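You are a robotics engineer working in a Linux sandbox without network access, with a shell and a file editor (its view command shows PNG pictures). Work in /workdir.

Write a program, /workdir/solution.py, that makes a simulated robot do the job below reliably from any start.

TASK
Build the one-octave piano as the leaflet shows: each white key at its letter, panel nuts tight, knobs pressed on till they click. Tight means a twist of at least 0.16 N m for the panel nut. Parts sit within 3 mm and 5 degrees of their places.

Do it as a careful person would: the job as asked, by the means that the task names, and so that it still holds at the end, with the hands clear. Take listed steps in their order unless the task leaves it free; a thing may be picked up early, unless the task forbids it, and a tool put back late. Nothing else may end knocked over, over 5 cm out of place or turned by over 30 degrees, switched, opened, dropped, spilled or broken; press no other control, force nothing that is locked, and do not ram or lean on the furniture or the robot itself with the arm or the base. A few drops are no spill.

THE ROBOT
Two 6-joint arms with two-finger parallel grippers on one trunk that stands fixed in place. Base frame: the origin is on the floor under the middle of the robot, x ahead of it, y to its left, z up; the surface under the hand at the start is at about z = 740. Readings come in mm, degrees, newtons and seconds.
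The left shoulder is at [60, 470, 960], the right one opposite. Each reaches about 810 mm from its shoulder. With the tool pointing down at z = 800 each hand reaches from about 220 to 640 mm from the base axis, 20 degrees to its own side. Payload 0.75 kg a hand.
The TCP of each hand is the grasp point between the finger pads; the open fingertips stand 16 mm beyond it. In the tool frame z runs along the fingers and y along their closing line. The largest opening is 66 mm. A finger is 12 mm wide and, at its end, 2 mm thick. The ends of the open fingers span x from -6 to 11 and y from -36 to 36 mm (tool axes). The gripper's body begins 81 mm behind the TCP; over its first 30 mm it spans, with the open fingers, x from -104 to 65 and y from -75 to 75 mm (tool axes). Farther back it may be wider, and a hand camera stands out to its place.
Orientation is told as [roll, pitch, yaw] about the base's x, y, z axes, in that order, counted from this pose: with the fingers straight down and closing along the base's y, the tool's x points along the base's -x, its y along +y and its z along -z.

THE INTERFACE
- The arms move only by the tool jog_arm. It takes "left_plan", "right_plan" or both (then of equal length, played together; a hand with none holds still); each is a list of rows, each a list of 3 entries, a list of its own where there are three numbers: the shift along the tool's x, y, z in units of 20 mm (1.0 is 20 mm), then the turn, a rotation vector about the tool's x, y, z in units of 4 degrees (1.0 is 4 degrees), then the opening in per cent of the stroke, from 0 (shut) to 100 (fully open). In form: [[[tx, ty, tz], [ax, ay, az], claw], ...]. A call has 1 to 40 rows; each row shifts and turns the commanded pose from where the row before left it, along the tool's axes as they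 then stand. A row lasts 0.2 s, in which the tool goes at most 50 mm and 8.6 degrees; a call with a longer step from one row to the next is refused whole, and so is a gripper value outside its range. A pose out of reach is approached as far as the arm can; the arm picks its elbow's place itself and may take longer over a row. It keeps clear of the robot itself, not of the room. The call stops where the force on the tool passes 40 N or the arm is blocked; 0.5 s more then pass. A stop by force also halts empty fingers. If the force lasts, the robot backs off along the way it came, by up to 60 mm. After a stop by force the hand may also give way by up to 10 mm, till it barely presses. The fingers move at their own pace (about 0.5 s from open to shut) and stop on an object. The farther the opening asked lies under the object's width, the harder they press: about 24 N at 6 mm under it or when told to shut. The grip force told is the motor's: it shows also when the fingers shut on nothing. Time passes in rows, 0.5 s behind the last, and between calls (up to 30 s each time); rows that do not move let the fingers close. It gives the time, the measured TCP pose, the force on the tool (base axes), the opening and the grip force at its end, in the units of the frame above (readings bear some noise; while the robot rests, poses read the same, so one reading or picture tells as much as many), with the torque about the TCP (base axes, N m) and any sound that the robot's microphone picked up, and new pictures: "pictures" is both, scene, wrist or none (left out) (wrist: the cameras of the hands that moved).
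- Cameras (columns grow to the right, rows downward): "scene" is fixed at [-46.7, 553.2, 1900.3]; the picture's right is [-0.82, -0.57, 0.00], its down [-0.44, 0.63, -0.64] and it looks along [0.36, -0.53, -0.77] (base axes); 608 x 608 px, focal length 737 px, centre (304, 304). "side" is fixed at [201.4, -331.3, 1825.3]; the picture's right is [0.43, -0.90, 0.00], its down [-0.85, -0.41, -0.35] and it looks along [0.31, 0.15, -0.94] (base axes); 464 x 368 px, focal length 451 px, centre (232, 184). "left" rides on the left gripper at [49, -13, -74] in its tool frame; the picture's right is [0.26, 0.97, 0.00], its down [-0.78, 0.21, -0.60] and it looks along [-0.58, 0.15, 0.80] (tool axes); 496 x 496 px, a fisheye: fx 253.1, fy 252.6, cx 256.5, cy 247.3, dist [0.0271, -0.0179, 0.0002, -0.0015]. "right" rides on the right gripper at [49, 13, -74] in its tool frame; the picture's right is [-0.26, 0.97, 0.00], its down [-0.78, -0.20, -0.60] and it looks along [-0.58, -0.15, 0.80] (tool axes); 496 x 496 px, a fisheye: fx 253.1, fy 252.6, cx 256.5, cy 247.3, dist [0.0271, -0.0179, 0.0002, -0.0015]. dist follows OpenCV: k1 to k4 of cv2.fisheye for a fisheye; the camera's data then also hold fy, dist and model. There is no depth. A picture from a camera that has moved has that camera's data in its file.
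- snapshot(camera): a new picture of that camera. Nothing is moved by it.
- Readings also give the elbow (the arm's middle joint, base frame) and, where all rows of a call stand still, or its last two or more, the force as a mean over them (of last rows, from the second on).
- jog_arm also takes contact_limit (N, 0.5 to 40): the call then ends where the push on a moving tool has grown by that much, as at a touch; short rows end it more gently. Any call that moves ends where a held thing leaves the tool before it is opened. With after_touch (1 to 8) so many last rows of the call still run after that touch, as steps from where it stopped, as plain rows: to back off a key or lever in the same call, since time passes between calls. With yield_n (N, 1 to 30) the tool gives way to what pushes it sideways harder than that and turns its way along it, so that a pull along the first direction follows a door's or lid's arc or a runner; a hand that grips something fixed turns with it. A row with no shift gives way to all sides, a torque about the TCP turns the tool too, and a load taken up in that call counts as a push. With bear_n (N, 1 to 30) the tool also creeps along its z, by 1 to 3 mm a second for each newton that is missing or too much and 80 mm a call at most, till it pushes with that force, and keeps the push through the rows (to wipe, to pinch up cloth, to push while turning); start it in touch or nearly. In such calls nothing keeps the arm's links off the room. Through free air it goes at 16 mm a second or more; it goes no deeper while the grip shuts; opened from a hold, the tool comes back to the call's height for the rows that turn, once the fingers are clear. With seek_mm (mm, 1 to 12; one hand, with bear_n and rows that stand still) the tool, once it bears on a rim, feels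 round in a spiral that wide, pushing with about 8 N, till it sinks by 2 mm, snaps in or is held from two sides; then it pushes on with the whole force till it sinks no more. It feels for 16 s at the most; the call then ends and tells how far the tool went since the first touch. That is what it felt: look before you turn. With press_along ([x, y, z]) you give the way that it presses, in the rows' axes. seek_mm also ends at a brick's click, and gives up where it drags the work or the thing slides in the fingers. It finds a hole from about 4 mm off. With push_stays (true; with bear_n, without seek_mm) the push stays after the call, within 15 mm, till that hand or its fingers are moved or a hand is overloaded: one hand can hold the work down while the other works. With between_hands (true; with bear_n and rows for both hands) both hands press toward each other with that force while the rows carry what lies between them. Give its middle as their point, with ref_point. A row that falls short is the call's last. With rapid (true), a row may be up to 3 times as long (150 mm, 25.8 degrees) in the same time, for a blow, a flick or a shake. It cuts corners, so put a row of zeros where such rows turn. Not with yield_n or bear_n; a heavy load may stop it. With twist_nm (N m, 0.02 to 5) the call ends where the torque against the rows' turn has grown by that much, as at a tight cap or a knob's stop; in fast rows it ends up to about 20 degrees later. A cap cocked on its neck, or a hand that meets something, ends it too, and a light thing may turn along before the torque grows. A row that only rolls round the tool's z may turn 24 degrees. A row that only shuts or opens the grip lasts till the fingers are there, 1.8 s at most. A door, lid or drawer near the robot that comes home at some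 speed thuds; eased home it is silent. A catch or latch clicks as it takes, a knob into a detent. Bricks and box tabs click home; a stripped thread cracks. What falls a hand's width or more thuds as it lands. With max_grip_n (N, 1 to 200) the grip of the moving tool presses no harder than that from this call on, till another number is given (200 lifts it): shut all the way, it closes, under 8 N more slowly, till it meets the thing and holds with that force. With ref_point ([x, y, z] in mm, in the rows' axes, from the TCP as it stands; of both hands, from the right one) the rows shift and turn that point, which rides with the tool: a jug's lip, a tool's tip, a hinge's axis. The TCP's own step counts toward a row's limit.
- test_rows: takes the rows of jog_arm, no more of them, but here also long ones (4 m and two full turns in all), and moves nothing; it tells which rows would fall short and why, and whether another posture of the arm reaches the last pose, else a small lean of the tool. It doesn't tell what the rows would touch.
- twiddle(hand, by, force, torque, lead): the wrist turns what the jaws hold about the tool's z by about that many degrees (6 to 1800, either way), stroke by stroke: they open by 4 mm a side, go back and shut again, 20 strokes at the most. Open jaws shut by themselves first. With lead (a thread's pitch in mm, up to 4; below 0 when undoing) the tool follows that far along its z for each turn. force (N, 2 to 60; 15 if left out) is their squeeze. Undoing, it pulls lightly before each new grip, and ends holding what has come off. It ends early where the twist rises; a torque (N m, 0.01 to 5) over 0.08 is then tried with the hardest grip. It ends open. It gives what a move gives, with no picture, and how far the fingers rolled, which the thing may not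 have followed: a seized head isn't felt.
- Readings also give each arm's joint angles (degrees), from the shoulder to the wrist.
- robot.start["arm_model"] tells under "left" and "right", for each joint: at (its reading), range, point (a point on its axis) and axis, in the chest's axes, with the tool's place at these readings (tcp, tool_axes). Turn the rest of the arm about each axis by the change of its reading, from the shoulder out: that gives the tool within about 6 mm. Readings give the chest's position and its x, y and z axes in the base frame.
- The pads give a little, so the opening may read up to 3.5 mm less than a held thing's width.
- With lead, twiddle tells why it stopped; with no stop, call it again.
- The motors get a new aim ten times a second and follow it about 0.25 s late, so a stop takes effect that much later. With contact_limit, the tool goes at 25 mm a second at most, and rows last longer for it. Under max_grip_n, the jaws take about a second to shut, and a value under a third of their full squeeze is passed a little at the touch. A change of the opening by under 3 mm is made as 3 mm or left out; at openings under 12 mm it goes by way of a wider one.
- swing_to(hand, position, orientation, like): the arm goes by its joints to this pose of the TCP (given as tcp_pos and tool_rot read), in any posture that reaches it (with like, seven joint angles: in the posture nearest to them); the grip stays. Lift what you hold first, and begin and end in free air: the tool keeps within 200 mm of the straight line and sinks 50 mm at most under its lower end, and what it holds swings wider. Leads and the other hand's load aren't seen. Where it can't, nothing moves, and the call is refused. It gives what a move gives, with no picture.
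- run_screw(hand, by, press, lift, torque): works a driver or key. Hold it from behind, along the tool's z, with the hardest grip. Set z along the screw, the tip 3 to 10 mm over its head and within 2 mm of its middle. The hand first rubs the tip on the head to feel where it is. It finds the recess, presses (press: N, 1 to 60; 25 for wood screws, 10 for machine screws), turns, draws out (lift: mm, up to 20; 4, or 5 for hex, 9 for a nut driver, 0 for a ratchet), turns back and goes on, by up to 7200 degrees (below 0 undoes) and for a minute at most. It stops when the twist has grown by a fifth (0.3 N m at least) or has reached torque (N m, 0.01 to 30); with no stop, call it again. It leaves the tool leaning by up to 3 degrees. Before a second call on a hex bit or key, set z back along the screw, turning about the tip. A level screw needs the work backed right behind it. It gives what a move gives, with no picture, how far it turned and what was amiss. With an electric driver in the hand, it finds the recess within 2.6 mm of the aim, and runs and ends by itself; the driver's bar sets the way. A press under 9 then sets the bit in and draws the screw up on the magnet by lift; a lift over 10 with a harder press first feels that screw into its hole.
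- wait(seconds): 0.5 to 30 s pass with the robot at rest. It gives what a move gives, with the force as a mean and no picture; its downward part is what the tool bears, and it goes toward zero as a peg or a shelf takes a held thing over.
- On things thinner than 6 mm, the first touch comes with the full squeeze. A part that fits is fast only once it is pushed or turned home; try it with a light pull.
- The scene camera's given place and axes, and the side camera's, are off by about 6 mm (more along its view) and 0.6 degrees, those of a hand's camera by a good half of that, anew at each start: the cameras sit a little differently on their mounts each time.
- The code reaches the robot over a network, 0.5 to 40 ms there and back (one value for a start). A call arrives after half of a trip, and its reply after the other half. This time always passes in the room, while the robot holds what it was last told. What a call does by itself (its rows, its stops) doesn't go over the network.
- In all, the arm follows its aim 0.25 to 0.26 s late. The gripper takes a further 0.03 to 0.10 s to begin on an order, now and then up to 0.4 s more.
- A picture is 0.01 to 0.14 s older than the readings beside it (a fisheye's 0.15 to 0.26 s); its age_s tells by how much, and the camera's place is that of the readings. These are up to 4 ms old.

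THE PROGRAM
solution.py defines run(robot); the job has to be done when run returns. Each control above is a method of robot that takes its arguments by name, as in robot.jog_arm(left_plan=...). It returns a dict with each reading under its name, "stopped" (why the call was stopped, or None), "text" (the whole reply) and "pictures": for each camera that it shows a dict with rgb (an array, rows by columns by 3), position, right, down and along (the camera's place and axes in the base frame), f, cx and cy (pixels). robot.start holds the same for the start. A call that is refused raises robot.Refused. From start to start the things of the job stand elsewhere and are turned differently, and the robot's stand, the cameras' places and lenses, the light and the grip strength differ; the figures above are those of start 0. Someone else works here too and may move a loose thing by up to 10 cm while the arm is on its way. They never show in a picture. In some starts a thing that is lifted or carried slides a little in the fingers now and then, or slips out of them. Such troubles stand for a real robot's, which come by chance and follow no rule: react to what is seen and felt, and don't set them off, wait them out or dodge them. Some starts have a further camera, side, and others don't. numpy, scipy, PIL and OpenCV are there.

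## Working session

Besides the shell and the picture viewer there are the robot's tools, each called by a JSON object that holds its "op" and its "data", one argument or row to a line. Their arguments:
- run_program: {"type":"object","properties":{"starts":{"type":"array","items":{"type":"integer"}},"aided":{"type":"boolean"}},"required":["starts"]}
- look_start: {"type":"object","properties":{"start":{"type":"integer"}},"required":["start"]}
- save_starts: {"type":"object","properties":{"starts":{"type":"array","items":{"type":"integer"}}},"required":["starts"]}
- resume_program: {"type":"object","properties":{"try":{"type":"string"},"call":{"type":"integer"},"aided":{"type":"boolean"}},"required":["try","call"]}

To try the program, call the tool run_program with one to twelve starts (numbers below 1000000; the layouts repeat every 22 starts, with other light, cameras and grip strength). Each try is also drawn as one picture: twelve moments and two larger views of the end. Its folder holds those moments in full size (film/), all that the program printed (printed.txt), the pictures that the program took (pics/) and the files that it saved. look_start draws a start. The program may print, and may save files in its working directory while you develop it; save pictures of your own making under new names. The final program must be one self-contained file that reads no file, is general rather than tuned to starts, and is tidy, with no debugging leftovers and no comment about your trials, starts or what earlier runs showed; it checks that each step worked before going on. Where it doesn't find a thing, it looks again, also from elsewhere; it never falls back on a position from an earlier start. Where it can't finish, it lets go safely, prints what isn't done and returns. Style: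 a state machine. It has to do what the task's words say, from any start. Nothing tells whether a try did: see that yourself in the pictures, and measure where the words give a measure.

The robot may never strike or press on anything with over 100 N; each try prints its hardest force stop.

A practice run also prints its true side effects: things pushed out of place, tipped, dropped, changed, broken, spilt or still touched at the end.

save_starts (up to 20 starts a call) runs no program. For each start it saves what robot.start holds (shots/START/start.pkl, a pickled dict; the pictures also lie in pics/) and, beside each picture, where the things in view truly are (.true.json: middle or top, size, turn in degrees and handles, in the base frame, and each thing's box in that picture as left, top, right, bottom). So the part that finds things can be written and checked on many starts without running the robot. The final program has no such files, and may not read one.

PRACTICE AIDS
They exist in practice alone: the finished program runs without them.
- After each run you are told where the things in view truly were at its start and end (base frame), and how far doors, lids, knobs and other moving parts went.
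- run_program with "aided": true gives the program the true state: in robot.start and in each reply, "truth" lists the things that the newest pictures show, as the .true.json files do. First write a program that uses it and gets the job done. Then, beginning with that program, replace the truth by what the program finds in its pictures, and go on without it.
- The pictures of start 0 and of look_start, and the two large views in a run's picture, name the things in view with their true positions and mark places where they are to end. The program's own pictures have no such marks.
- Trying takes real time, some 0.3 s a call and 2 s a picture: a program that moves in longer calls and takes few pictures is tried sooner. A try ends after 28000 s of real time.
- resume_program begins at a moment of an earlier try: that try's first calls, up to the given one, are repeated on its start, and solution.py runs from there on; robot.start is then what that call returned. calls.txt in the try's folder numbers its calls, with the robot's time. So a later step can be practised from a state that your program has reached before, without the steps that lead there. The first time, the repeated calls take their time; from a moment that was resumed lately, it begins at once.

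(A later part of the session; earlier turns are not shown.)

```bash
cd /workdir; wc -l lib/*.py; cat lib/00_head.py lib/10_shapes.py lib/15_kit.py
```

```text
    90 lib/00_head.py
   139 lib/10_shapes.py
   130 lib/15_kit.py
   310 lib/20_vision.py
    34 lib/30_arm_model.py
   399 lib/40_world.py
   169 lib/50_arm.py
   332 lib/60_plan.py
   465 lib/70_job.py
  2068 total
"""Build the one-octave piano with two soft arms, steered by the hand cameras.

The program knows the shapes of the kit.  It finds them in the pictures of the hands, keeps
their poses and the errors of the arms in one Kalman filter, and closes every grasp and every
fit by looking again.  Lengths are mm and angles degrees; poses are 4 x 4 matrices.
"""
import enum
import functools
import itertools
import math
import re
from collections import Counter, namedtuple

import cv2
import numpy as np
from numpy.lib.stride_tricks import sliding_window_view
from scipy.linalg import block_diag
from scipy.ndimage import gaussian_filter1d, uniform_filter1d
from scipy.optimize import least_squares, linear_sum_assignment
from scipy.spatial.transform import Rotation

TABLE_Z = 740.0


# ---------------------------------------------------------------- poses

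def frame(R=None, p=(0, 0, 0)):
    T = np.eye(4)
    if R is not None:
        T[:3, :3] = R
    T[:3, 3] = p
    return T


def shift(x=0.0, y=0.0, z=0.0):
    return frame(None, (x, y, z))


def turn(axis, angle):
    c, s = math.cos(math.radians(angle)), math.sin(math.radians(angle))
    i, j = (axis + 1) % 3, (axis + 2) % 3
    T = np.eye(4)
    T[i, i], T[i, j], T[j, i], T[j, j] = c, -s, s, c
    return T


def inv(T):
    return frame(T[:3, :3].T, -T[:3, :3].T @ T[:3, 3])


def apply(T, X):
    return np.asarray(X) @ T[:3, :3].T + T[:3, 3]


def twist(v):
    """The pose of a shift and a rotation vector."""
    return frame(cv2.Rodrigues(np.radians(np.array(v[3:], float)))[0], v[:3])


def untwist(T):
    return np.concatenate([T[:3, 3], Rotation.from_matrix(T[:3, :3]).as_rotvec(degrees=True)])


def adjoint(T):
    """Turns a small twist of the frame T into the same motion of the frame that T is given in."""
    R, A = T[:3, :3], np.zeros((6, 6))
    A[:3, :3] = A[3:, 3:] = R
    A[:3, 3:] = np.radians(np.cross(T[:3, 3], R.T).T)
    return A


def on_table(x, y, yaw, z=0.0):
    return shift(x, y, TABLE_Z + z) @ turn(2, yaw)


def yaw_of(T):
    return math.degrees(math.atan2(T[1, 0], T[0, 0]))


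def tilt_of(T):
    return math.degrees(math.acos(np.clip(T[2, 2], -1, 1)))


def norm(v, axis=-1):
    return np.linalg.norm(v, axis=axis)


DOWN = turn(1, 180)


# ---------------------------------------------------------------- shapes

PAINT = dict(table=(120, 124, 124), ivory=(205, 202, 188), ink=(45, 45, 48), black=(34, 34, 36), lead=(85, 90, 102),
             wood=(150, 102, 58), navy=(52, 62, 88), felt=(110, 38, 38), pot=(30, 85, 55), steel=(150, 155, 165),
             shaft=(95, 95, 105), white=(195, 195, 190), pcb=(45, 120, 68), rubber=(140, 140, 140), hole=(22, 24, 28),
             socket=(60, 58, 48), brass=(150, 118, 35), red=(170, 45, 42), yellow=(190, 155, 35), green=(40, 135, 72))
FACE_SHADE = (0.58, 0.58, 0.58, 0.58, 0.3, 1.0)
SHADOW_TRUST, MIRRORED = 0.25, np.array([125, 123, 115])


class Shape:
    """A solid of boxes and upright posts, with painted strokes on its top faces."""

    def __init__(self, boxes=(), posts=(), strokes=(), pitch=2.5, shade=FACE_SHADE):
        self.recipe = boxes, posts, strokes
        self.boxes = np.array([b[:6] for b in boxes], np.float32).reshape(-1, 3, 2)
        self.posts = np.array([p[:5] for p in posts], np.float32).reshape(-1, 5)
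        self.strokes = [(np.array(s[0], np.float32), s[1], s[2]) for s in strokes]
        self.faces = np.array([np.multiply(PAINT[s[-1]], k) for s in (*boxes, *posts, *strokes) for k in shade])
        self.glossy = np.flatnonzero([b[-1] == 'black' for b in boxes])
        corners = [self.boxes[:, :, 0], self.boxes[:, :, 1]]
        for sign, z in ((-1, 3), (1, 4)):
            corners.append(np.c_[self.posts[:, :2] + sign * self.posts[:, 2:3], self.posts[:, z]])
        self.lo, self.hi = np.vstack(corners).min(0), np.vstack(corners).max(0)
        self.middle, self.radius = (self.lo + self.hi) / 2, float(norm(self.hi - self.lo)) / 2
        self.round, self.edges = not boxes, self.sample_edges(pitch)

    def sample_edges(self, pitch):
        """Rows of point, tangent, the normals of the two faces, post radius (outlines only) and trust."""
        out, axes = [], np.eye(3)

        def add(P, t, n1, n2, radius=0, trust=1):
            out.append(np.hstack([P] + [np.broadcast_to(v, (len(P), len(np.atleast_1d(v).T))) for v in (t, n1, n2, radius, trust)]))

        def spread(length):
            n = max(1, int(round(length / pitch)))
            return ((np.arange(n) + 0.5) / n)[:, None]

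        for box in self.boxes:
            flat = box[2, 1] - box[2, 0] < 0.2
            for a, b, c in ((0, 1, 2), (1, 0, 2), (2, 0, 1)):
                for sb, sc in ((0, 0), (0, 1), (1, 0), (1, 1)):
                    if not (flat and (a == 2 or sc == 0)):
                        start = axes[a] * box[a, 0] + axes[b] * box[b, sb] + axes[c] * box[c, sc]
                        span = box[a, 1] - box[a, 0]
                        add(start + spread(span) * span * axes[a], axes[a], axes[b] * (2 * sb - 1), axes[c] * (2 * sc - 1),
                            trust=SHADOW_TRUST if c == 2 and sc == 0 else 1)
        for x, y, r, z0, z1 in self.posts:
            a = 2 * np.pi * spread(max(8 * pitch, 4 * np.pi * r))
            out_dir, round_dir = np.c_[np.cos(a), np.sin(a), 0 * a], np.c_[-np.sin(a), np.cos(a), 0 * a]
            add([x, y, z1] + r * out_dir, round_dir, out_dir, axes[2])
            if z1 - z0 > 0.2:
                add([x, y, z0] + r * out_dir, round_dir, out_dir, out_dir, trust=SHADOW_TRUST)
                for side in (-r, r):
                    add([x, y, z0] + spread(2 * (z1 - z0)) * (z1 - z0) * axes[2], axes[2], 0 * axes[2], 0 * axes[2], side)
        for lines, _, z in self.strokes:
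            for x0, y0, x1, y1 in lines:
                d = np.array([x1 - x0, y1 - y0, 0])
                add([x0, y0, z] + spread(1.5 * np.linalg.norm(d)) * d, d / np.linalg.norm(d), axes[2], axes[2])
        return np.vstack(out)

    def colours(self, eye):
        """The colour of every face from this eye point; glossy ones mirror the room at a grazing view."""
        faces, boxes = self.faces.reshape(-1, 6, 3).copy(), self.boxes[self.glossy]
        facing = np.abs(eye[:, None] - boxes).reshape(-1, 6) / norm(eye - boxes.mean(2))[:, None]
        faces[self.glossy] += MIRRORED * (1 - facing.clip(0, 1)[..., None]) ** 5
        return faces.reshape(-1, 3)

    def outline(self, eye):
        """Edge points, tangents and trust of the edges that may show from this eye point."""
        E = self.edges
        P, view = E[:, :3].copy(), eye - E[:, :3]
        rim = E[:, 12] != 0
        level = np.maximum(np.hypot(view[rim, 0], view[rim, 1]), 1e-6)[:, None]
        lean = np.clip(np.abs(E[rim, 12:13]) / level, 0, 1)
        toward = view[rim, :2] / level
        P[rim, :2] += E[rim, 12:13] * np.sqrt(1 - lean ** 2) * toward[:, ::-1] * (-1, 1) + np.abs(E[rim, 12:13]) * lean * toward
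        keep = np.flatnonzero(rim | ((view * E[:, 6:9]).sum(1) > 0) | ((view * E[:, 9:12]).sum(1) > 0))
        return P[keep], E[keep, 3:6], E[keep, 13]

    def cast(self, eye, rays):
        """Distance to the first hit of each ray and the face that it hits (6 numbers a solid, top last)."""
        n, eye = len(rays), eye.astype(np.float32)
        far, face = np.full(n, np.inf, np.float32), np.zeros(n, int)
        D = np.where(np.abs(rays) < 1e-7, 1e-7, rays).astype(np.float32).T.copy()
        step = 1 / D

        def slab(lo, hi, step):
            a, b = (lo - eye)[:, None] * step, (hi - eye)[:, None] * step
            near = np.minimum(a, b)
            enter = near.max(0)
            return near, enter, (enter < np.maximum(a, b).min(0)) & (enter > 0)

        a, b = (self.lo - eye)[:, None] * step, (self.hi - eye)[:, None] * step
        sel = np.flatnonzero(np.maximum(np.minimum(a, b).max(0), 0) < np.maximum(a, b).min(0))
        if not len(sel):
            return far, face
        D, step = D[:, sel], step[:, sel]
        t, f = far[sel], face[sel]
        for i, box in enumerate(self.boxes):
            near, enter, hit = slab(box[:, 0], box[:, 1], step)
            k = np.flatnonzero(hit & (enter < t))
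            axis = near[:, k].argmax(0)
            t[k], f[k] = enter[k], 6 * i + 2 * axis + (D[axis, k] < 0)
        level = D[0] ** 2 + D[1] ** 2
        for i, (x, y, r, z0, z1) in enumerate(self.posts, len(self.boxes)):
            ex, ey = x - eye[0], y - eye[1]
            room = r * r * level - (ex * D[1] - ey * D[0]) ** 2
            k = np.flatnonzero(room > 0)
            mid, half = (ex * D[0, k] + ey * D[1, k]) / level[k], np.sqrt(room[k]) / level[k]
            a, b = (z0 - eye[2]) * step[2, k], (z1 - eye[2]) * step[2, k]
            cap = np.minimum(a, b)
            enter = np.maximum(mid - half, cap)
            hit = (enter < np.minimum(mid + half, np.maximum(a, b))) & (enter > 0) & (enter < t[k])
            t[k[hit]], f[k[hit]] = enter[hit], 6 * i + 5 * (cap >= mid - half)[hit]
        if self.strokes:
            X = eye[:, None] + D * np.minimum(t, 1e4)
            for i, (lines, width, z) in enumerate(self.strokes, len(self.boxes) + len(self.posts)):
                lo, hi = lines.reshape(-1, 2).min(0) - width, lines.reshape(-1, 2).max(0) + width
                k = np.flatnonzero((np.abs(X[2] - z) < 0.05) & (X[0] > lo[0]) & (X[0] < hi[0]) & (X[1] > lo[1]) & (X[1] < hi[1]))
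                f[k[stroke_distance(X[:2, k].T, lines) < width / 2]] = 6 * i + 5
        far[sel], face[sel] = t, f
        return far, face

    def distance(self, X):
        """How far each point lies from the solid; below 0 inside."""
        X = X[:, None]
        box = np.maximum(self.boxes[:, :, 0] - X, X - self.boxes[:, :, 1])
        x, y, r, z0, z1 = self.posts.T
        post = np.stack([np.hypot(X[..., 0] - x, X[..., 1] - y) - r, np.maximum(z0 - X[..., 2], X[..., 2] - z1)], -1)
        return np.hstack([norm(np.maximum(d, 0)) + np.minimum(d.max(2), 0) for d in (box, post)]).min(1)


def stroke_distance(X, lines):
    d, rel = lines[:, 2:] - lines[:, :2], X[:, None] - lines[:, :2]
    u = np.clip((rel * d).sum(2) / (d * d).sum(1), 0, 1)
    return np.linalg.norm(rel - u[..., None] * d, axis=2).min(1, initial=1e9)


# ---------------------------------------------------------------- the kit
# Every part has its origin in the middle of its underside, x toward the high notes and y toward the rear.

def arc(x, y, a, b, start, stop, n):
    return [(x + a * math.cos(t), y + b * math.sin(t)) for t in np.radians(np.linspace(start, stop, n + 1))]


def segments(paths, x=0.0, y=0.0, scale=1.0):
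    return [(x + scale * a[0], y + scale * a[1], x + scale * b[0], y + scale * b[1])
            for path in paths for a, b in zip(path, path[1:])]


GLYPHS = dict(C=[arc(0.2, 0, 5.1, 5.7, 35, 325, 10)],
              D=[[(-4.6, 5.7), (-4.6, -5.7), *arc(-0.5, 0, 5.6, 5.7, -90, 90, 6), (-4.6, 5.7)]],
              E=[[(5.2, 5.7), (-4.4, 5.7), (-4.4, -5.7), (5.2, -5.7)], [(-4.4, 0), (3.9, 0)]],
              F=[[(5, 5.7), (-3.4, 5.7), (-3.4, -5.7)], [(-3.4, -0.7), (4.8, -0.7)]],
              G=[[*arc(0.1, 0, 5.3, 5.7, 38, 315, 10), (5, -3.6), (5, -0.6), (0.8, -0.6)]],
              A=[[(-5.1, -5.8), (-0.7, 5.7), (0.7, 5.7), (5.1, -5.8)], [(-3.5, -2.3), (3.5, -2.3)]],
              B=[[(-4.7, 5.7), (-4.7, -5.7), *arc(1.7, -2.7, 3.3, 3, -90, 90, 4), (-4.7, 0.3)],
                 [*arc(1.4, 3, 3, 2.7, -90, 90, 4), (-4.7, 5.7)]])
LETTERS = 'CDEFGABC'
LETTER_X = 23.6 * (np.arange(8) - 3.5)
PIN_X = np.r_[-94.4 + 14.16 * (np.arange(5) + 0.5), -23.6 + 94.4 / 7 * (np.arange(7) + 0.5), 77.88]
WHITE_PINS, BLACK_PINS = (0, 2, 4, 5, 7, 9, 11, 12), (1, 3, 6, 8, 10)
SHAFT_X = dict(red=-50.1, yellow=0.0, green=50.1)
FLOOR_Z, RAIL_Z, DECK_Z, POST_Z = 12.0, 21.5, 47.0, 66.0
KEY_HEIGHT, PANEL_HEIGHT = 12.5, 8.0
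SHAFT_Y, STUD_X, STUD_Y, KEY_Z = 68.0, 107.0, 52.0, 20.35
KEY_PINS = ((45.3, 34.0), (-5.7, 28.5))


def case_shape():
    boxes = [(-118, 118, -82, 82, 3, FLOOR_Z, 'navy'), (-97, 97, -82, -77.8, FLOOR_Z, 18.1, 'navy'),
             (-97, 97, 76, 82, FLOOR_Z, DECK_Z, 'navy'), (-97, 97, 37.8, 52.9, FLOOR_Z, RAIL_Z, 'felt')]
    posts = []
    for side, x in ((-1, (-118, -97)), (1, (97, 118))):
        boxes += [(*x, -82, 21.8, FLOOR_Z, 27.9, 'wood'), (*x, 21.8, 82, FLOOR_Z, DECK_Z, 'wood')]
        posts += [(side * STUD_X, STUD_Y, 2.5, DECK_Z, POST_Z, 'steel'), (side * 70, -44.3, 2.4, FLOOR_Z, 18.2, 'white')]
    for x in SHAFT_X.values():
        boxes.append((x - 6.4, x + 6.4, SHAFT_Y - 6.4, SHAFT_Y + 6.4, FLOOR_Z, 41, 'pot'))
        posts.append((x, SHAFT_Y, 2.95, 41, POST_Z, 'shaft'))
    letters = [(segments(GLYPHS[c], x, -62.2, 0.975), 2.8, FLOOR_Z, 'white') for c, x in zip(LETTERS, LETTER_X)]
    return Shape(boxes, posts, letters)


def white_shape(i):
    x, h = PIN_X[WHITE_PINS[i]] - LETTER_X[i], KEY_HEIGHT
    half = 6.5 if i < 3 else 6.3
    body = [(-11.3, 11.3, -64, -24.9, 0, h, 'ivory'), (x - half, x + half, -24.9, 64.4, 0, h, 'ivory')]
    if i == 7:
        body = [(-11.3, 11.3, -64, 64.4, 0, h, 'ivory')]
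    return Shape(body + [(x - 5.3, x + 5.3, 38.2, 51.2, h, 25.3, 'lead'), (x - 2.5, x + 2.5, 54.3, 59.3, h, h + 0.02, 'socket')],
                 [], [(segments(GLYPHS[LETTERS[i]], 0, -51, 0.93), 1.7, h, 'ink')])


def black_shape():
    return Shape([(-5.85, 5.85, -44, 44, 0, KEY_HEIGHT, 'black'), (-5.35, 5.35, -43, 5.7, KEY_HEIGHT, 22.2, 'black'),
                  (-5.3, 5.3, 18.2, 31.2, KEY_HEIGHT, 25.3, 'lead')])


def board_shape():
    return Shape([(-94, 94, -19.5, 19.5, 0, 1.5, 'pcb'), (-92.5, 92.5, 2.7, 15.1, 1.5, 9.5, 'rubber')],
                 [(x, -11.4, 2.85, 1.5, 1.52, 'table') for x in (-70, 70)])


def panel_shape():
    h = PANEL_HEIGHT
    holes = [(x, -1, 3.5, h, h + 0.02, 'hole') for x in (-STUD_X, STUD_X)]
    holes += [(x, 15, 3.75, h, h + 0.02, 'hole') for x in SHAFT_X.values()]
    rings = [(segments([arc(x, 15, 11.25, 11.25, 0, 360, 20)]), 2.5, h, paint) for paint, x in SHAFT_X.items()]
    return Shape([(-118, 118, -29, 29, 0, h, 'navy')], holes, rings)


def nut_shape():
    return Shape([], [(0, 0, 11.4, 2.9, 13.35, 'brass'), (0, 0, 3.3, 13.35, 13.37, 'socket'), (0, 0, 6, 0, 2.9, 'brass')], pitch=2)


def knob_shape(paint):
    return Shape([], [(0, 0, 9.35, 0, 14.6, paint), (0, 0, 8.1, 14.6, 16.6, paint)], pitch=2, shade=[0.85] * 6)


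class Part:
    """A piece of the kit, its seat in the case, and its sockets: each with how high above the seat it meets its pin."""

    def __init__(self, name, kind, shape, seat=None, sockets=()):
        self.name, self.kind, self.shape, self.seat = name, kind, shape, seat
        self.sockets, self.meets = np.reshape(sockets, (-1, 3)) * (1, 1, 0), np.reshape(sockets, (-1, 3))[:, 2]


def key(name, kind, shape, x, y, pin_x):
    return Part(name, kind, shape, shift(x, y, KEY_Z), [(pin_x - x, pin_y - y, top - KEY_Z) for pin_y, top in KEY_PINS])


def cap(name, kind, shape, x, y):
    return Part(name, kind, shape, shift(x, y, DECK_Z + PANEL_HEIGHT), [(0, 0, POST_Z - DECK_Z - PANEL_HEIGHT)])


WHITE_NAMES = ('key C', 'key D', 'key E', 'key F', 'key G', 'key A', 'key B', 'wide key C')
CASE = Part('case', 'case', case_shape())
BOARD = Part('contact board', 'board', board_shape(), shift(0, -32.9, 10.8), [(x, -11.4, 7.4) for x in (-70, 70)])
WHITES = [key(name, 'white', white_shape(i), LETTER_X[i], -11.5, PIN_X[WHITE_PINS[i]]) for i, name in enumerate(WHITE_NAMES)]
BLACKS = [key(f'black key {n}', 'black', black_shape(), PIN_X[i], 8.5, PIN_X[i]) for n, i in enumerate(BLACK_PINS, 1)]
PANEL = Part('top panel', 'panel', panel_shape(), shift(0, 53, DECK_Z), [(x, -1, POST_Z - DECK_Z) for x in (-STUD_X, STUD_X)])
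NUTS = [cap(f'{name} nut', 'nut', nut_shape(), x, STUD_Y) for name, x in (('left', -STUD_X), ('right', STUD_X))]
KNOBS = [cap(f'{paint} knob', paint, knob_shape(paint), x, SHAFT_Y + 0.2) for paint, x in SHAFT_X.items()]
LEAFLET = [BOARD, *WHITES, *BLACKS, PANEL, *NUTS, *KNOBS]
BATTEN_HEIGHT = 14.0
BATTENS = Shape([(x - 6, x + 6, -25, 25, -BATTEN_HEIGHT, 0, 'wood') for x in (-75, 75)] + [(-69, 69, -8, 8, -BATTEN_HEIGHT, -9, 'wood')])
PINS = Shape([], [(x, y, 1.7, FLOOR_Z, top, 'steel') for x in PIN_X for y, top in KEY_PINS])
WALL = Shape([(-500, 500, -200, 0, 0, 500, 'white')], pitch=500)
LEAFLET_STAND = Shape([(0.45 * z, 250, -270, 270, z, z + 40, 'white') for z in range(40, 280, 40)], pitch=500)


@functools.cache
def assembled(parts):
    """The case with these parts in their seats, as one shape."""
    boxes, posts, strokes = (list(solids) for solids in CASE.shape.recipe)
    for part in parts:
        x, y, z = part.seat[:3, 3]
        boxes += [(*np.add(b[:6], (x, x, y, y, z, z)), b[6]) for b in part.shape.recipe[0]]
        posts += [(*np.add(p[:5], (x, y, 0, z, z)), p[5]) for p in part.shape.recipe[1]]
        strokes += [(np.add(s[0], (x, y, x, y)), s[1], s[2] + z, s[3]) for s in part.shape.recipe[2]]
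    return Shape(boxes, posts, strokes)


def tail_x(part):
    """How far the tail of a white key lies beside its middle."""
    return part.shape.boxes[-1, 0].mean() if part.kind == 'white' else 0.0
```

```bash
cd /workdir; cat lib/20_vision.py
```

```text
# ---------------------------------------------------------------- pictures

LENS_RADIUS, HUE = 282, 1.7
FINGER_WIRE = np.array([(17.9, 20.1, -28.6), (8.67, 1.75, 16), (8.67, 0, 16), (-1.26, 0, 16), (-17.8, 4.5, -30.6)])
FINGER_HULLS = [[(8.7, 0, 16), (8.7, 1.8, 16), (-1.3, 0, 16), (-1.3, 1.8, 16),
                 (20.5, 25.6, -41), (20.5, 4, -41), (-26, 5, -54), (-26, 25, -54)],
                [(x, y, z) for x, z in arc(16.5, -48, 11, 11, 0, 360, 12) for y in (5.5, 27)],
                list(itertools.product((-24, 20.5), (5.5, 25.6), (-54, -74)))]


class View:
    """One picture of a hand camera, with its fisheye lens and a mask of the pixels that show the room."""

    def __init__(self, data):
        self.rgb = np.asarray(data['rgb'], np.float32)
        self.focal, self.centre = np.array([data['f'], data['fy']]), np.array([data['cx'], data['cy']])
        self.dist, self.size = data['dist'], np.array(self.rgb.shape[1::-1])
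        u, _, vt = np.linalg.svd(np.array([data['right'], data['down'], data['along']]).T)
        self.told = frame(u @ vt, data['position'])
        self.angles = np.linspace(0, 1.5, 600)
        self.free = np.zeros(self.rgb.shape[:2], np.uint8)
        cv2.circle(self.free, tuple(int(c) for c in self.centre), LENS_RADIUS, 1, -1)
        self.free[:2] = self.free[-2:] = self.free[:, :2] = self.free[:, -2:] = 0
        self.blurred = {0: self.rgb}

    def bend(self, t):
        k, s = self.dist, t * t
        return t * (1 + s * (k[0] + s * (k[1] + s * (k[2] + s * k[3]))))

    def project(self, X):
        r = np.hypot(X[..., :1], X[..., 1:2]) + 1e-9
        return X[..., :2] * (self.bend(np.minimum(np.arctan2(r, X[..., 2:]), 1.5)) / r) * self.focal + self.centre

    def rays(self, uv):
        m = (uv - self.centre) / self.focal
        r = np.hypot(m[..., :1], m[..., 1:]) + 1e-9
        t = np.interp(r, self.bend(self.angles), self.angles)
        return np.concatenate([m / r * np.sin(t), np.cos(t)], -1)

    def sees(self, uv):
        x, y = (np.clip(uv[..., i] + 0.5, 0, self.size[i] - 1).astype(int) for i in (0, 1))
        return self.free[y, x] > 0

    def colours(self, uv, blur=0):
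        if blur not in self.blurred:
            self.blurred[blur] = cv2.GaussianBlur(self.rgb, (0, 0), blur)
        return cv2.remap(self.blurred[blur], uv.astype(np.float32), None, cv2.INTER_CUBIC, borderMode=cv2.BORDER_REPLICATE)

    def hide_hand(self, mount, gap):
        rows, columns = np.indices(self.size[::-1] // 4) * 4 + 1.5
        body = self.rays(np.dstack([columns, rows])) @ mount[2, :3] < 0.17
        mask = cv2.resize(body.astype(np.uint8), tuple(self.size), interpolation=cv2.INTER_NEAREST)
        for hull in FINGER_HULLS:
            P, u = np.array(hull) + (0, gap / 2, 0), np.linspace(0, 0.5, 4)[:, None, None, None]
            P = (P * u + P[:, None] * (1 - u)).reshape(-1, 3)
            for side in (-1, 1):
                uv = self.project(apply(inv(mount), P * (1, side, 1)))
                cv2.fillConvexPoly(mask, cv2.convexHull(np.round(uv).astype(np.int32)), 1)
        self.free[cv2.dilate(mask, np.ones((7, 7), np.uint8)) > 0] = 0


def calibrate_mount(pictures, tool, gap):
    """The camera's true pose on the tool, from the outline of the open fingers in the mean of some pictures."""
    view = View({**pictures[-1], 'rgb': np.mean([picture['rgb'] for picture in pictures], 0)})
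    points, ahead, sides, told = [], [], [], inv(tool) @ view.told
    for side in (-1, 1):
        wire = (FINGER_WIRE + (0, gap / 2, 0)) * (1, side, 1)
        for a, u in ((0, np.linspace(0.06, 0.94, 14)), (2, np.linspace(0.15, 0.85, 5)), (3, np.linspace(0.06, 0.94, 14))):
            points += [wire[a] + k * (wire[a + 1] - wire[a]) for k in u]
            ahead += [wire[a] + (k + 0.01) * (wire[a + 1] - wire[a]) for k in u]
            sides += [[side]] * len(u)

    def image(v, P=np.array(points)):
        return view.project(apply(inv(told @ twist(v)), P))

    def brightness(uv, blur):
        return view.colours(uv, blur).mean(2)

    along = image(np.zeros(6), np.array(ahead)) - image(np.zeros(6))
    normal = along[:, ::-1] * (-1, 1) * sides / norm(along)[:, None]
    guesses = np.array(list(itertools.product(range(-15, 16), range(-15, 16), range(-24, 25, 3))))
    uv = view.project(apply(inv(told), points) - guesses[:, None])
    step = np.sqrt(np.abs(brightness(uv + 3 * normal, 1.5)) + 1) - np.sqrt(np.abs(brightness(uv - 3 * normal, 1.5)) + 1)
    v = np.r_[guesses[np.clip(step, -1, 2.5).sum(1).argmax()], 0, 0, 0]
    for reach in (8, 5, 3, 2):
        offsets, uv = np.arange(-reach, reach + 0.1, 0.25), image(v)
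        slope = 4 * np.gradient(brightness(uv[:, None] + offsets[:, None] * normal[:, None], 0.7), axis=1)
        best = offsets[slope.argmax(1)]
        weight, edge = np.clip(slope.max(1) / 8, 0, 1) * (np.abs(best) < reach - 0.2), uv + best[:, None] * normal
        v = least_squares(lambda v: np.r_[((image(v) - edge) * normal).sum(1) * weight / 0.3, v / (6, 6, 10, 0.5, 0.5, 0.5)],
                          v, loss='soft_l1', x_scale='jac').x
    return told @ twist(v)


def render(scene, rays):
    """Cast rays (camera axes) into a list of (shape, pose in the camera); give distance, thing and face."""
    far, thing, face = np.full(len(rays), np.inf), np.full(len(rays), -1), np.zeros(len(rays), int)
    for i, (shape, T) in enumerate(scene):
        middle = apply(T, shape.middle)
        room = middle @ middle - shape.radius ** 2
        k = np.flatnonzero(rays @ middle > (math.sqrt(room) if room > 0 else -np.inf))
        if len(k):
            t, f = shape.cast(inv(T)[:3, 3], rays[k] @ T[:3, :3])
            nearer = t < far[k]
            k = k[nearer]
            far[k], thing[k], face[k] = t[nearer], i, f[nearer]
    return far, thing, face


def palette(scene):
    """Expected colour of every face of the scene (the table's comes first) and each thing's first row."""
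    parts = [np.array([PAINT['table']], float)] + [shape.colours(inv(T)[:3, 3]) for shape, T in scene]
    return np.vstack(parts), np.r_[np.cumsum([len(p) for p in parts])[:-1], 0]


class Probes:
    """Short lines across the edges that a scene should show, each matched along itself with the picture."""
    HALF = 8

    def __init__(self, view, scene, which, scale, reach, learn=()):
        self.place(view, scene, which, scale)
        wide = int(round(2 * reach / scale))
        self.shifts = np.arange(-wide, wide + 1) * scale / 2
        self.score, self.strength = np.zeros((len(self.uv), len(self.shifts))), np.zeros(len(self.uv))
        if len(self.uv):
            self.match(view, scene, scale, wide, learn)

    def place(self, view, scene, which, scale):
        """Choose the edge points that are in sight, and find how their pictures move with their things."""
        rows = []
        for i in which:
            shape, T = scene[i]
            P, tangent, trust = shape.outline(inv(T)[:3, 3])
            X = apply(T, P)
            uv = view.project(X)
            along = view.project(X + 0.1 * tangent @ T[:3, :3].T) - uv
            length = norm(along)
            k = np.flatnonzero(view.sees(uv) & (X[:, 2] > 5) & (length > 0.03 * view.focal[0] / norm(X)))
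            normal = along[k, ::-1] * (-1, 1) / length[k, None]
            heading = np.arctan2(normal[:, 1], normal[:, 0]) % np.pi // (np.pi / 4)
            slope = 10 * ((view.project(X[k, None] + 0.1 * T[:3, :3].T) - uv[k, None]) * normal[:, None]).sum(2)
            rows.append(np.c_[uv[k], normal, norm(X[k]), np.full(len(k), i), heading, trust[k],
                              slope, np.radians(np.cross(P[k], slope))])
        A = np.vstack(rows)
        sides = A[:, None, :2] + np.array([[-0.3], [0.3]]) * A[:, None, 2:4]
        far, thing, _ = (v.reshape(-1, 2) for v in render(scene, view.rays(sides).reshape(-1, 3)))
        A = A[(np.abs(far.min(1) - A[:, 4]) < 0.6 + 0.012 * A[:, 4]) & (thing == A[:, 5:6]).any(1)]
        cell = np.c_[A[:, :2] // max(4, 2 * scale), A[:, 5:7]] @ (1e6, 1e3, 10, 1)
        A = A[np.unique(cell, return_index=True)[1]]
        A = A[view.sees(A[:, None, :2] + scale * np.array([[-3], [0], [3]]) * A[:, None, 2:4]).all(1)]
        self.uv, self.normal, self.thing, self.trust, self.slope = A[:, :2], A[:, 2:4], A[:, 5].astype(int), A[:, 7], A[:, 8:]

    def match(self, view, scene, scale, wide, learn):
        """Correlate the expected colour steps with the picture at every shift; the things to learn take their colours from it."""
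        half, n = self.HALF, len(self.uv)
        line = self.uv[:, None] + (np.arange(-half - wide, half + wide)[:, None] + 0.5) * scale / 2 * self.normal[:, None]
        _, thing, face = render(scene, view.rays(line[:, wide:-wide]).reshape(-1, 3))
        colours, first = palette(scene)
        ids = (first[thing] + face).reshape(n, -1)
        aside = self.normal[:, None, ::-1] * (-1, 1) * scale
        seen = sum(view.colours(line + k * aside, 0 if scale <= 1 else 0.6 * scale) for k in (-1, 0, 1)) / 3
        if len(learn):
            here, pure = seen[:, wide:-wide], np.zeros(ids.shape, bool)
            pure[:, 3:-3] = (ids[:, 3:-3] == ids[:, :-6]) & (ids[:, 3:-3] == ids[:, 6:])
            pure &= np.isin(thing, [-1, *learn]).reshape(n, -1)
            total = np.stack([np.bincount(ids[pure], here[pure][:, c], len(colours)) for c in range(3)], 1)
            colours = total + 4 * colours * here.mean((0, 1)) / colours[ids].mean((0, 1))
            colours /= np.bincount(ids[pure], minlength=len(colours))[:, None] + 4
        colours, seen = (HUE * c - (HUE - 1) * c.mean(-1, keepdims=True) for c in (colours, seen))
        model = gaussian_filter1d(colours[ids], 1.7, axis=1, mode='nearest')
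        window = np.exp(-0.5 * (np.arange(1 - half, half) / 3.6) ** 2)
        expected = np.diff(model, axis=1) / (model.mean((1, 2)) + 8)[:, None, None]
        level = uniform_filter1d(seen.mean(2), 2 * half, axis=1)[:, half:half + 2 * wide + 1] + 8
        slopes = np.diff(gaussian_filter1d(seen, 0.8, axis=1), axis=1)
        power = (expected ** 2).sum(2) @ window
        match = np.einsum('nsck,nkc->ns', sliding_window_view(slopes, len(window), axis=1), expected * window[:, None]) / level
        found = sliding_window_view((slopes ** 2).sum(2), len(window), axis=1) @ window / level ** 2
        self.score = 1.12 * match / np.sqrt((power[:, None] + 1e-3) * (found + 0.25 * power[:, None] + 1e-3))
        self.score *= view.sees(line[:, half:half + 2 * wide + 1])
        self.strength = self.trust * power / (power + 0.012)

    def nearest(self, at, spread):
        """The best match of each probe near the given shifts: its shift and its weight."""
        n, s = np.arange(len(at)), self.score
        peak = np.zeros(s.shape, bool)
        peak[:, 1:-1] = (s[:, 1:-1] >= s[:, :-2]) & (s[:, 1:-1] > s[:, 2:])
        quality = np.clip((s - 0.35) / 0.45, 0, 1.2) * peak
        k = np.clip((quality * np.exp(-0.5 * ((self.shifts - at[:, None]) / spread) ** 2)).argmax(1), 1, len(self.shifts) - 2)
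        a, b, c = s[n, k - 1], s[n, k], s[n, k + 1]
        found = self.shifts[k] + np.clip(0.5 * (c - a) / np.maximum(2 * b - a - c, 1e-6), -0.5, 0.5) * (self.shifts[1] - self.shifts[0])
        return found, np.minimum(quality[n, k], 1) * self.strength / (1 + ((found - at) / (0.6 * spread)) ** 2) ** 2

    def agreement(self, at, i):
        """Which share of a thing's edges the picture bears out at these shifts, along and across it, and how many there are."""
        mine = self.thing == i
        good, strength, slope = self.nearest(at, 3.0)[1][mine], self.strength[mine], self.slope[mine, :2] ** 2
        share, facing = good.sum() / (strength.sum() + 1), slope / (slope.sum(1, keepdims=True) + 1e-9)
        return min(share, 1.6 * ((good @ facing + 3 * share) / (strength @ facing + 3)).min()), strength.sum()

    def best_of(self, twists, count):
        """The twists of a single thing that bring its edges onto the best matches."""
        k = np.round((twists @ self.slope.T - self.shifts[0]) / (self.shifts[1] - self.shifts[0])).astype(int)
        gain = np.pad(np.clip(self.score, 0, 1) ** 2 * self.strength[:, None], ((0, 0), (1, 1)))
        return twists[np.argsort(-gain[np.arange(len(gain)), np.clip(k + 1, 0, gain.shape[1] - 1)].sum(1))[:count]]


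STAGES = ((4, 24), (2, 10), (1, 4.5))


def spreads(scale, reach):
    return np.geomspace(0.7 * reach, 0.9 * scale, 5)


def fit(view, shape, T, sigma, others=(), about=np.eye(4)):
    """Fit one shape from the pose T in the camera, known to sigma in some frame of it; give pose, agreement and edge count."""
    freedom, start, scatter = adjoint(about) * sigma, T, True
    stiffness = np.linalg.inv(freedom @ freedom.T)
    doubt = 2 * (max(sigma[:3]) + math.radians(max(sigma[3:])) * shape.radius) * view.focal[0] / norm(T[:3, 3])
    for (scale, reach), finer in zip(STAGES + STAGES[-1:], (14, 5, 0, 0)):
        if doubt < finer:
            continue
        probes = Probes(view, [(shape, T), *others], [0], scale, reach)
        J, v, prior = probes.slope, np.zeros(6), untwist(inv(start) @ T)
        if len(J) < 4:
            return T, 0.0, 0.0
        if scatter:
            v, scatter = probes.best_of(np.random.default_rng(0).normal(size=(3000, 6)) @ freedom.T, 1)[0], False
            reach = 3 * scale
        for spread in spreads(scale, reach):
            found, w = probes.nearest(J @ v, spread)
            weighted = J.T * w / scale ** 2
            v = np.linalg.solve(weighted @ J + stiffness, weighted @ found - stiffness @ prior)
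        T = T @ twist(v)
    return (T, *probes.agreement(J @ v, 0))


def tone_of(rgb):
    """Colours on a scale where shadows count little and hue much."""
    level = np.log(np.maximum(rgb, 0) + 12)
    return 2.2 * level - 1.6 * level.mean(-1, keepdims=True)


def likeness(view, shape, T, box, others=()):
    """How well the colours inside a box (x0, x1, y0, y1, z) of a shape correlate with the picture."""
    X = np.stack(np.broadcast_arrays(np.linspace(box[0], box[1], 36), np.linspace(box[2], box[3], 36)[:, None], box[4]), -1)
    X, scene = apply(T, X), [(shape, T), *others]
    uv = view.project(X)
    _, thing, face = render(scene, (X / norm(X)[..., None]).reshape(-1, 3))
    colours, first = palette(scene)
    pixel = np.maximum(norm(uv[18, 1] - uv[18, 0]), 0.1), np.maximum(norm(uv[1, 18] - uv[0, 18]), 0.1)
    model = cv2.GaussianBlur(colours[first[thing] + face].reshape(36, 36, 3), (0, 0), 0.9 / pixel[0], sigmaY=0.9 / pixel[1])
    ok = view.sees(uv)
    if ok.mean() < 0.7:
        return 0.0
    a, b = (c[ok] - c[ok].mean(0) for c in (tone_of(model), tone_of(view.colours(uv, 0.6))))
    return (a * b).sum() / math.sqrt((a * a).sum() * (b * b).sum() + 1e-6)


class TopView:
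    """A picture laid flat on the table, as colour contrast, with the known things wiped out."""
    PITCH, RANGE = 2.0, 280.0

    def __init__(self, view, camera, scene, height):
        self.origin = np.r_[camera[:2, 3] + 90 * camera[:2, 2], TABLE_Z + height]
        ticks = np.arange(-self.RANGE, self.RANGE + 1, self.PITCH)
        W = np.stack(np.broadcast_arrays(ticks, ticks[:, None], 0), -1) + self.origin
        X = apply(inv(camera), W)
        uv, distance = view.project(X), norm(X)
        taken = render(scene, (X / distance[..., None]).reshape(-1, 3))[1].reshape(distance.shape) >= 0
        clear = view.sees(uv) & (camera[2, 3] - self.origin[2] > 0.5 * distance)
        self.clear = clear & (cv2.dilate(taken.astype(np.uint8), np.ones((3, 3), np.uint8)) == 0)
        tone = tone_of(view.colours(uv, 0.6))
        weight = self.clear[..., None].astype(np.float32)
        tone = (tone - np.median(tone[self.clear], 0) if self.clear.any() else tone) * weight
        around = cv2.blur(tone, (21, 21)) / (cv2.blur(weight, (21, 21))[..., None] + 0.05)
        self.image = (tone + (1 - weight) * around).astype(np.float32)

    def template(self, shape):
        x, y = (np.arange(-n, n + 1) * self.PITCH for n in np.round((shape.hi[:2] + 7) / self.PITCH))
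        X = np.stack(np.broadcast_arrays(x, y[:, None], -2000.0), -1).reshape(-1, 3)
        far, face = shape.cast(np.array([0, 0, 2000.0]), X / norm(X)[:, None])
        colours = np.where(np.isfinite(far)[:, None], shape.faces[face], PAINT['table']).reshape(len(y), len(x), 3)
        tone = cv2.GaussianBlur(tone_of(colours), (0, 0), 0.8)
        return (tone - tone.mean((0, 1))).astype(np.float32)

    def candidates(self, shape, count, least=0.4):
        """The places (x, y, yaw) that look most like the shape from above."""
        template, n = self.template(shape), len(self.image)
        size, power = template.shape[1::-1], float((template ** 2).sum())
        best, best_yaw = np.zeros((n, n), np.float32), np.zeros((n, n))
        for yaw in [0] if shape.round else range(0, 180, 10):
            M = cv2.getRotationMatrix2D(((n - 1) / 2, (n - 1) / 2), yaw, 1)
            image = cv2.warpAffine(self.image, M, (n, n))
            energy = cv2.transform(cv2.blur(image ** 2, size) - cv2.blur(image, size) ** 2, np.ones((1, 3))) * size[0] * size[1]
            for half, pattern in ((0, template), (180, template[::-1, ::-1].copy())):
                match = np.zeros((n, n), np.float32)
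                match[size[1] // 2:-(size[1] // 2), size[0] // 2:-(size[0] // 2)] = cv2.matchTemplate(image, pattern, cv2.TM_CCORR)
                score = cv2.warpAffine(match / np.sqrt(power * (np.maximum(energy, 0) + 0.2 * power)), M, (n, n), flags=cv2.WARP_INVERSE_MAP)
                best_yaw[score > best] = yaw + half
                best = np.maximum(best, score)
        best *= cv2.dilate(self.clear.astype(np.uint8), np.ones((9, 9), np.uint8))
        places = []
        while len(places) < count and best.max() > least:
            row, column = np.unravel_index(best.argmax(), best.shape)
            places.append((*(self.origin[:2] + np.array([column, row]) * self.PITCH - self.RANGE), best_yaw[row, column]))
            box = cv2.boxPoints(((float(column), float(row)), size, best_yaw[row, column]))
            cv2.fillConvexPoly(best, np.round(box).astype(np.int32), 0)
        return places
```

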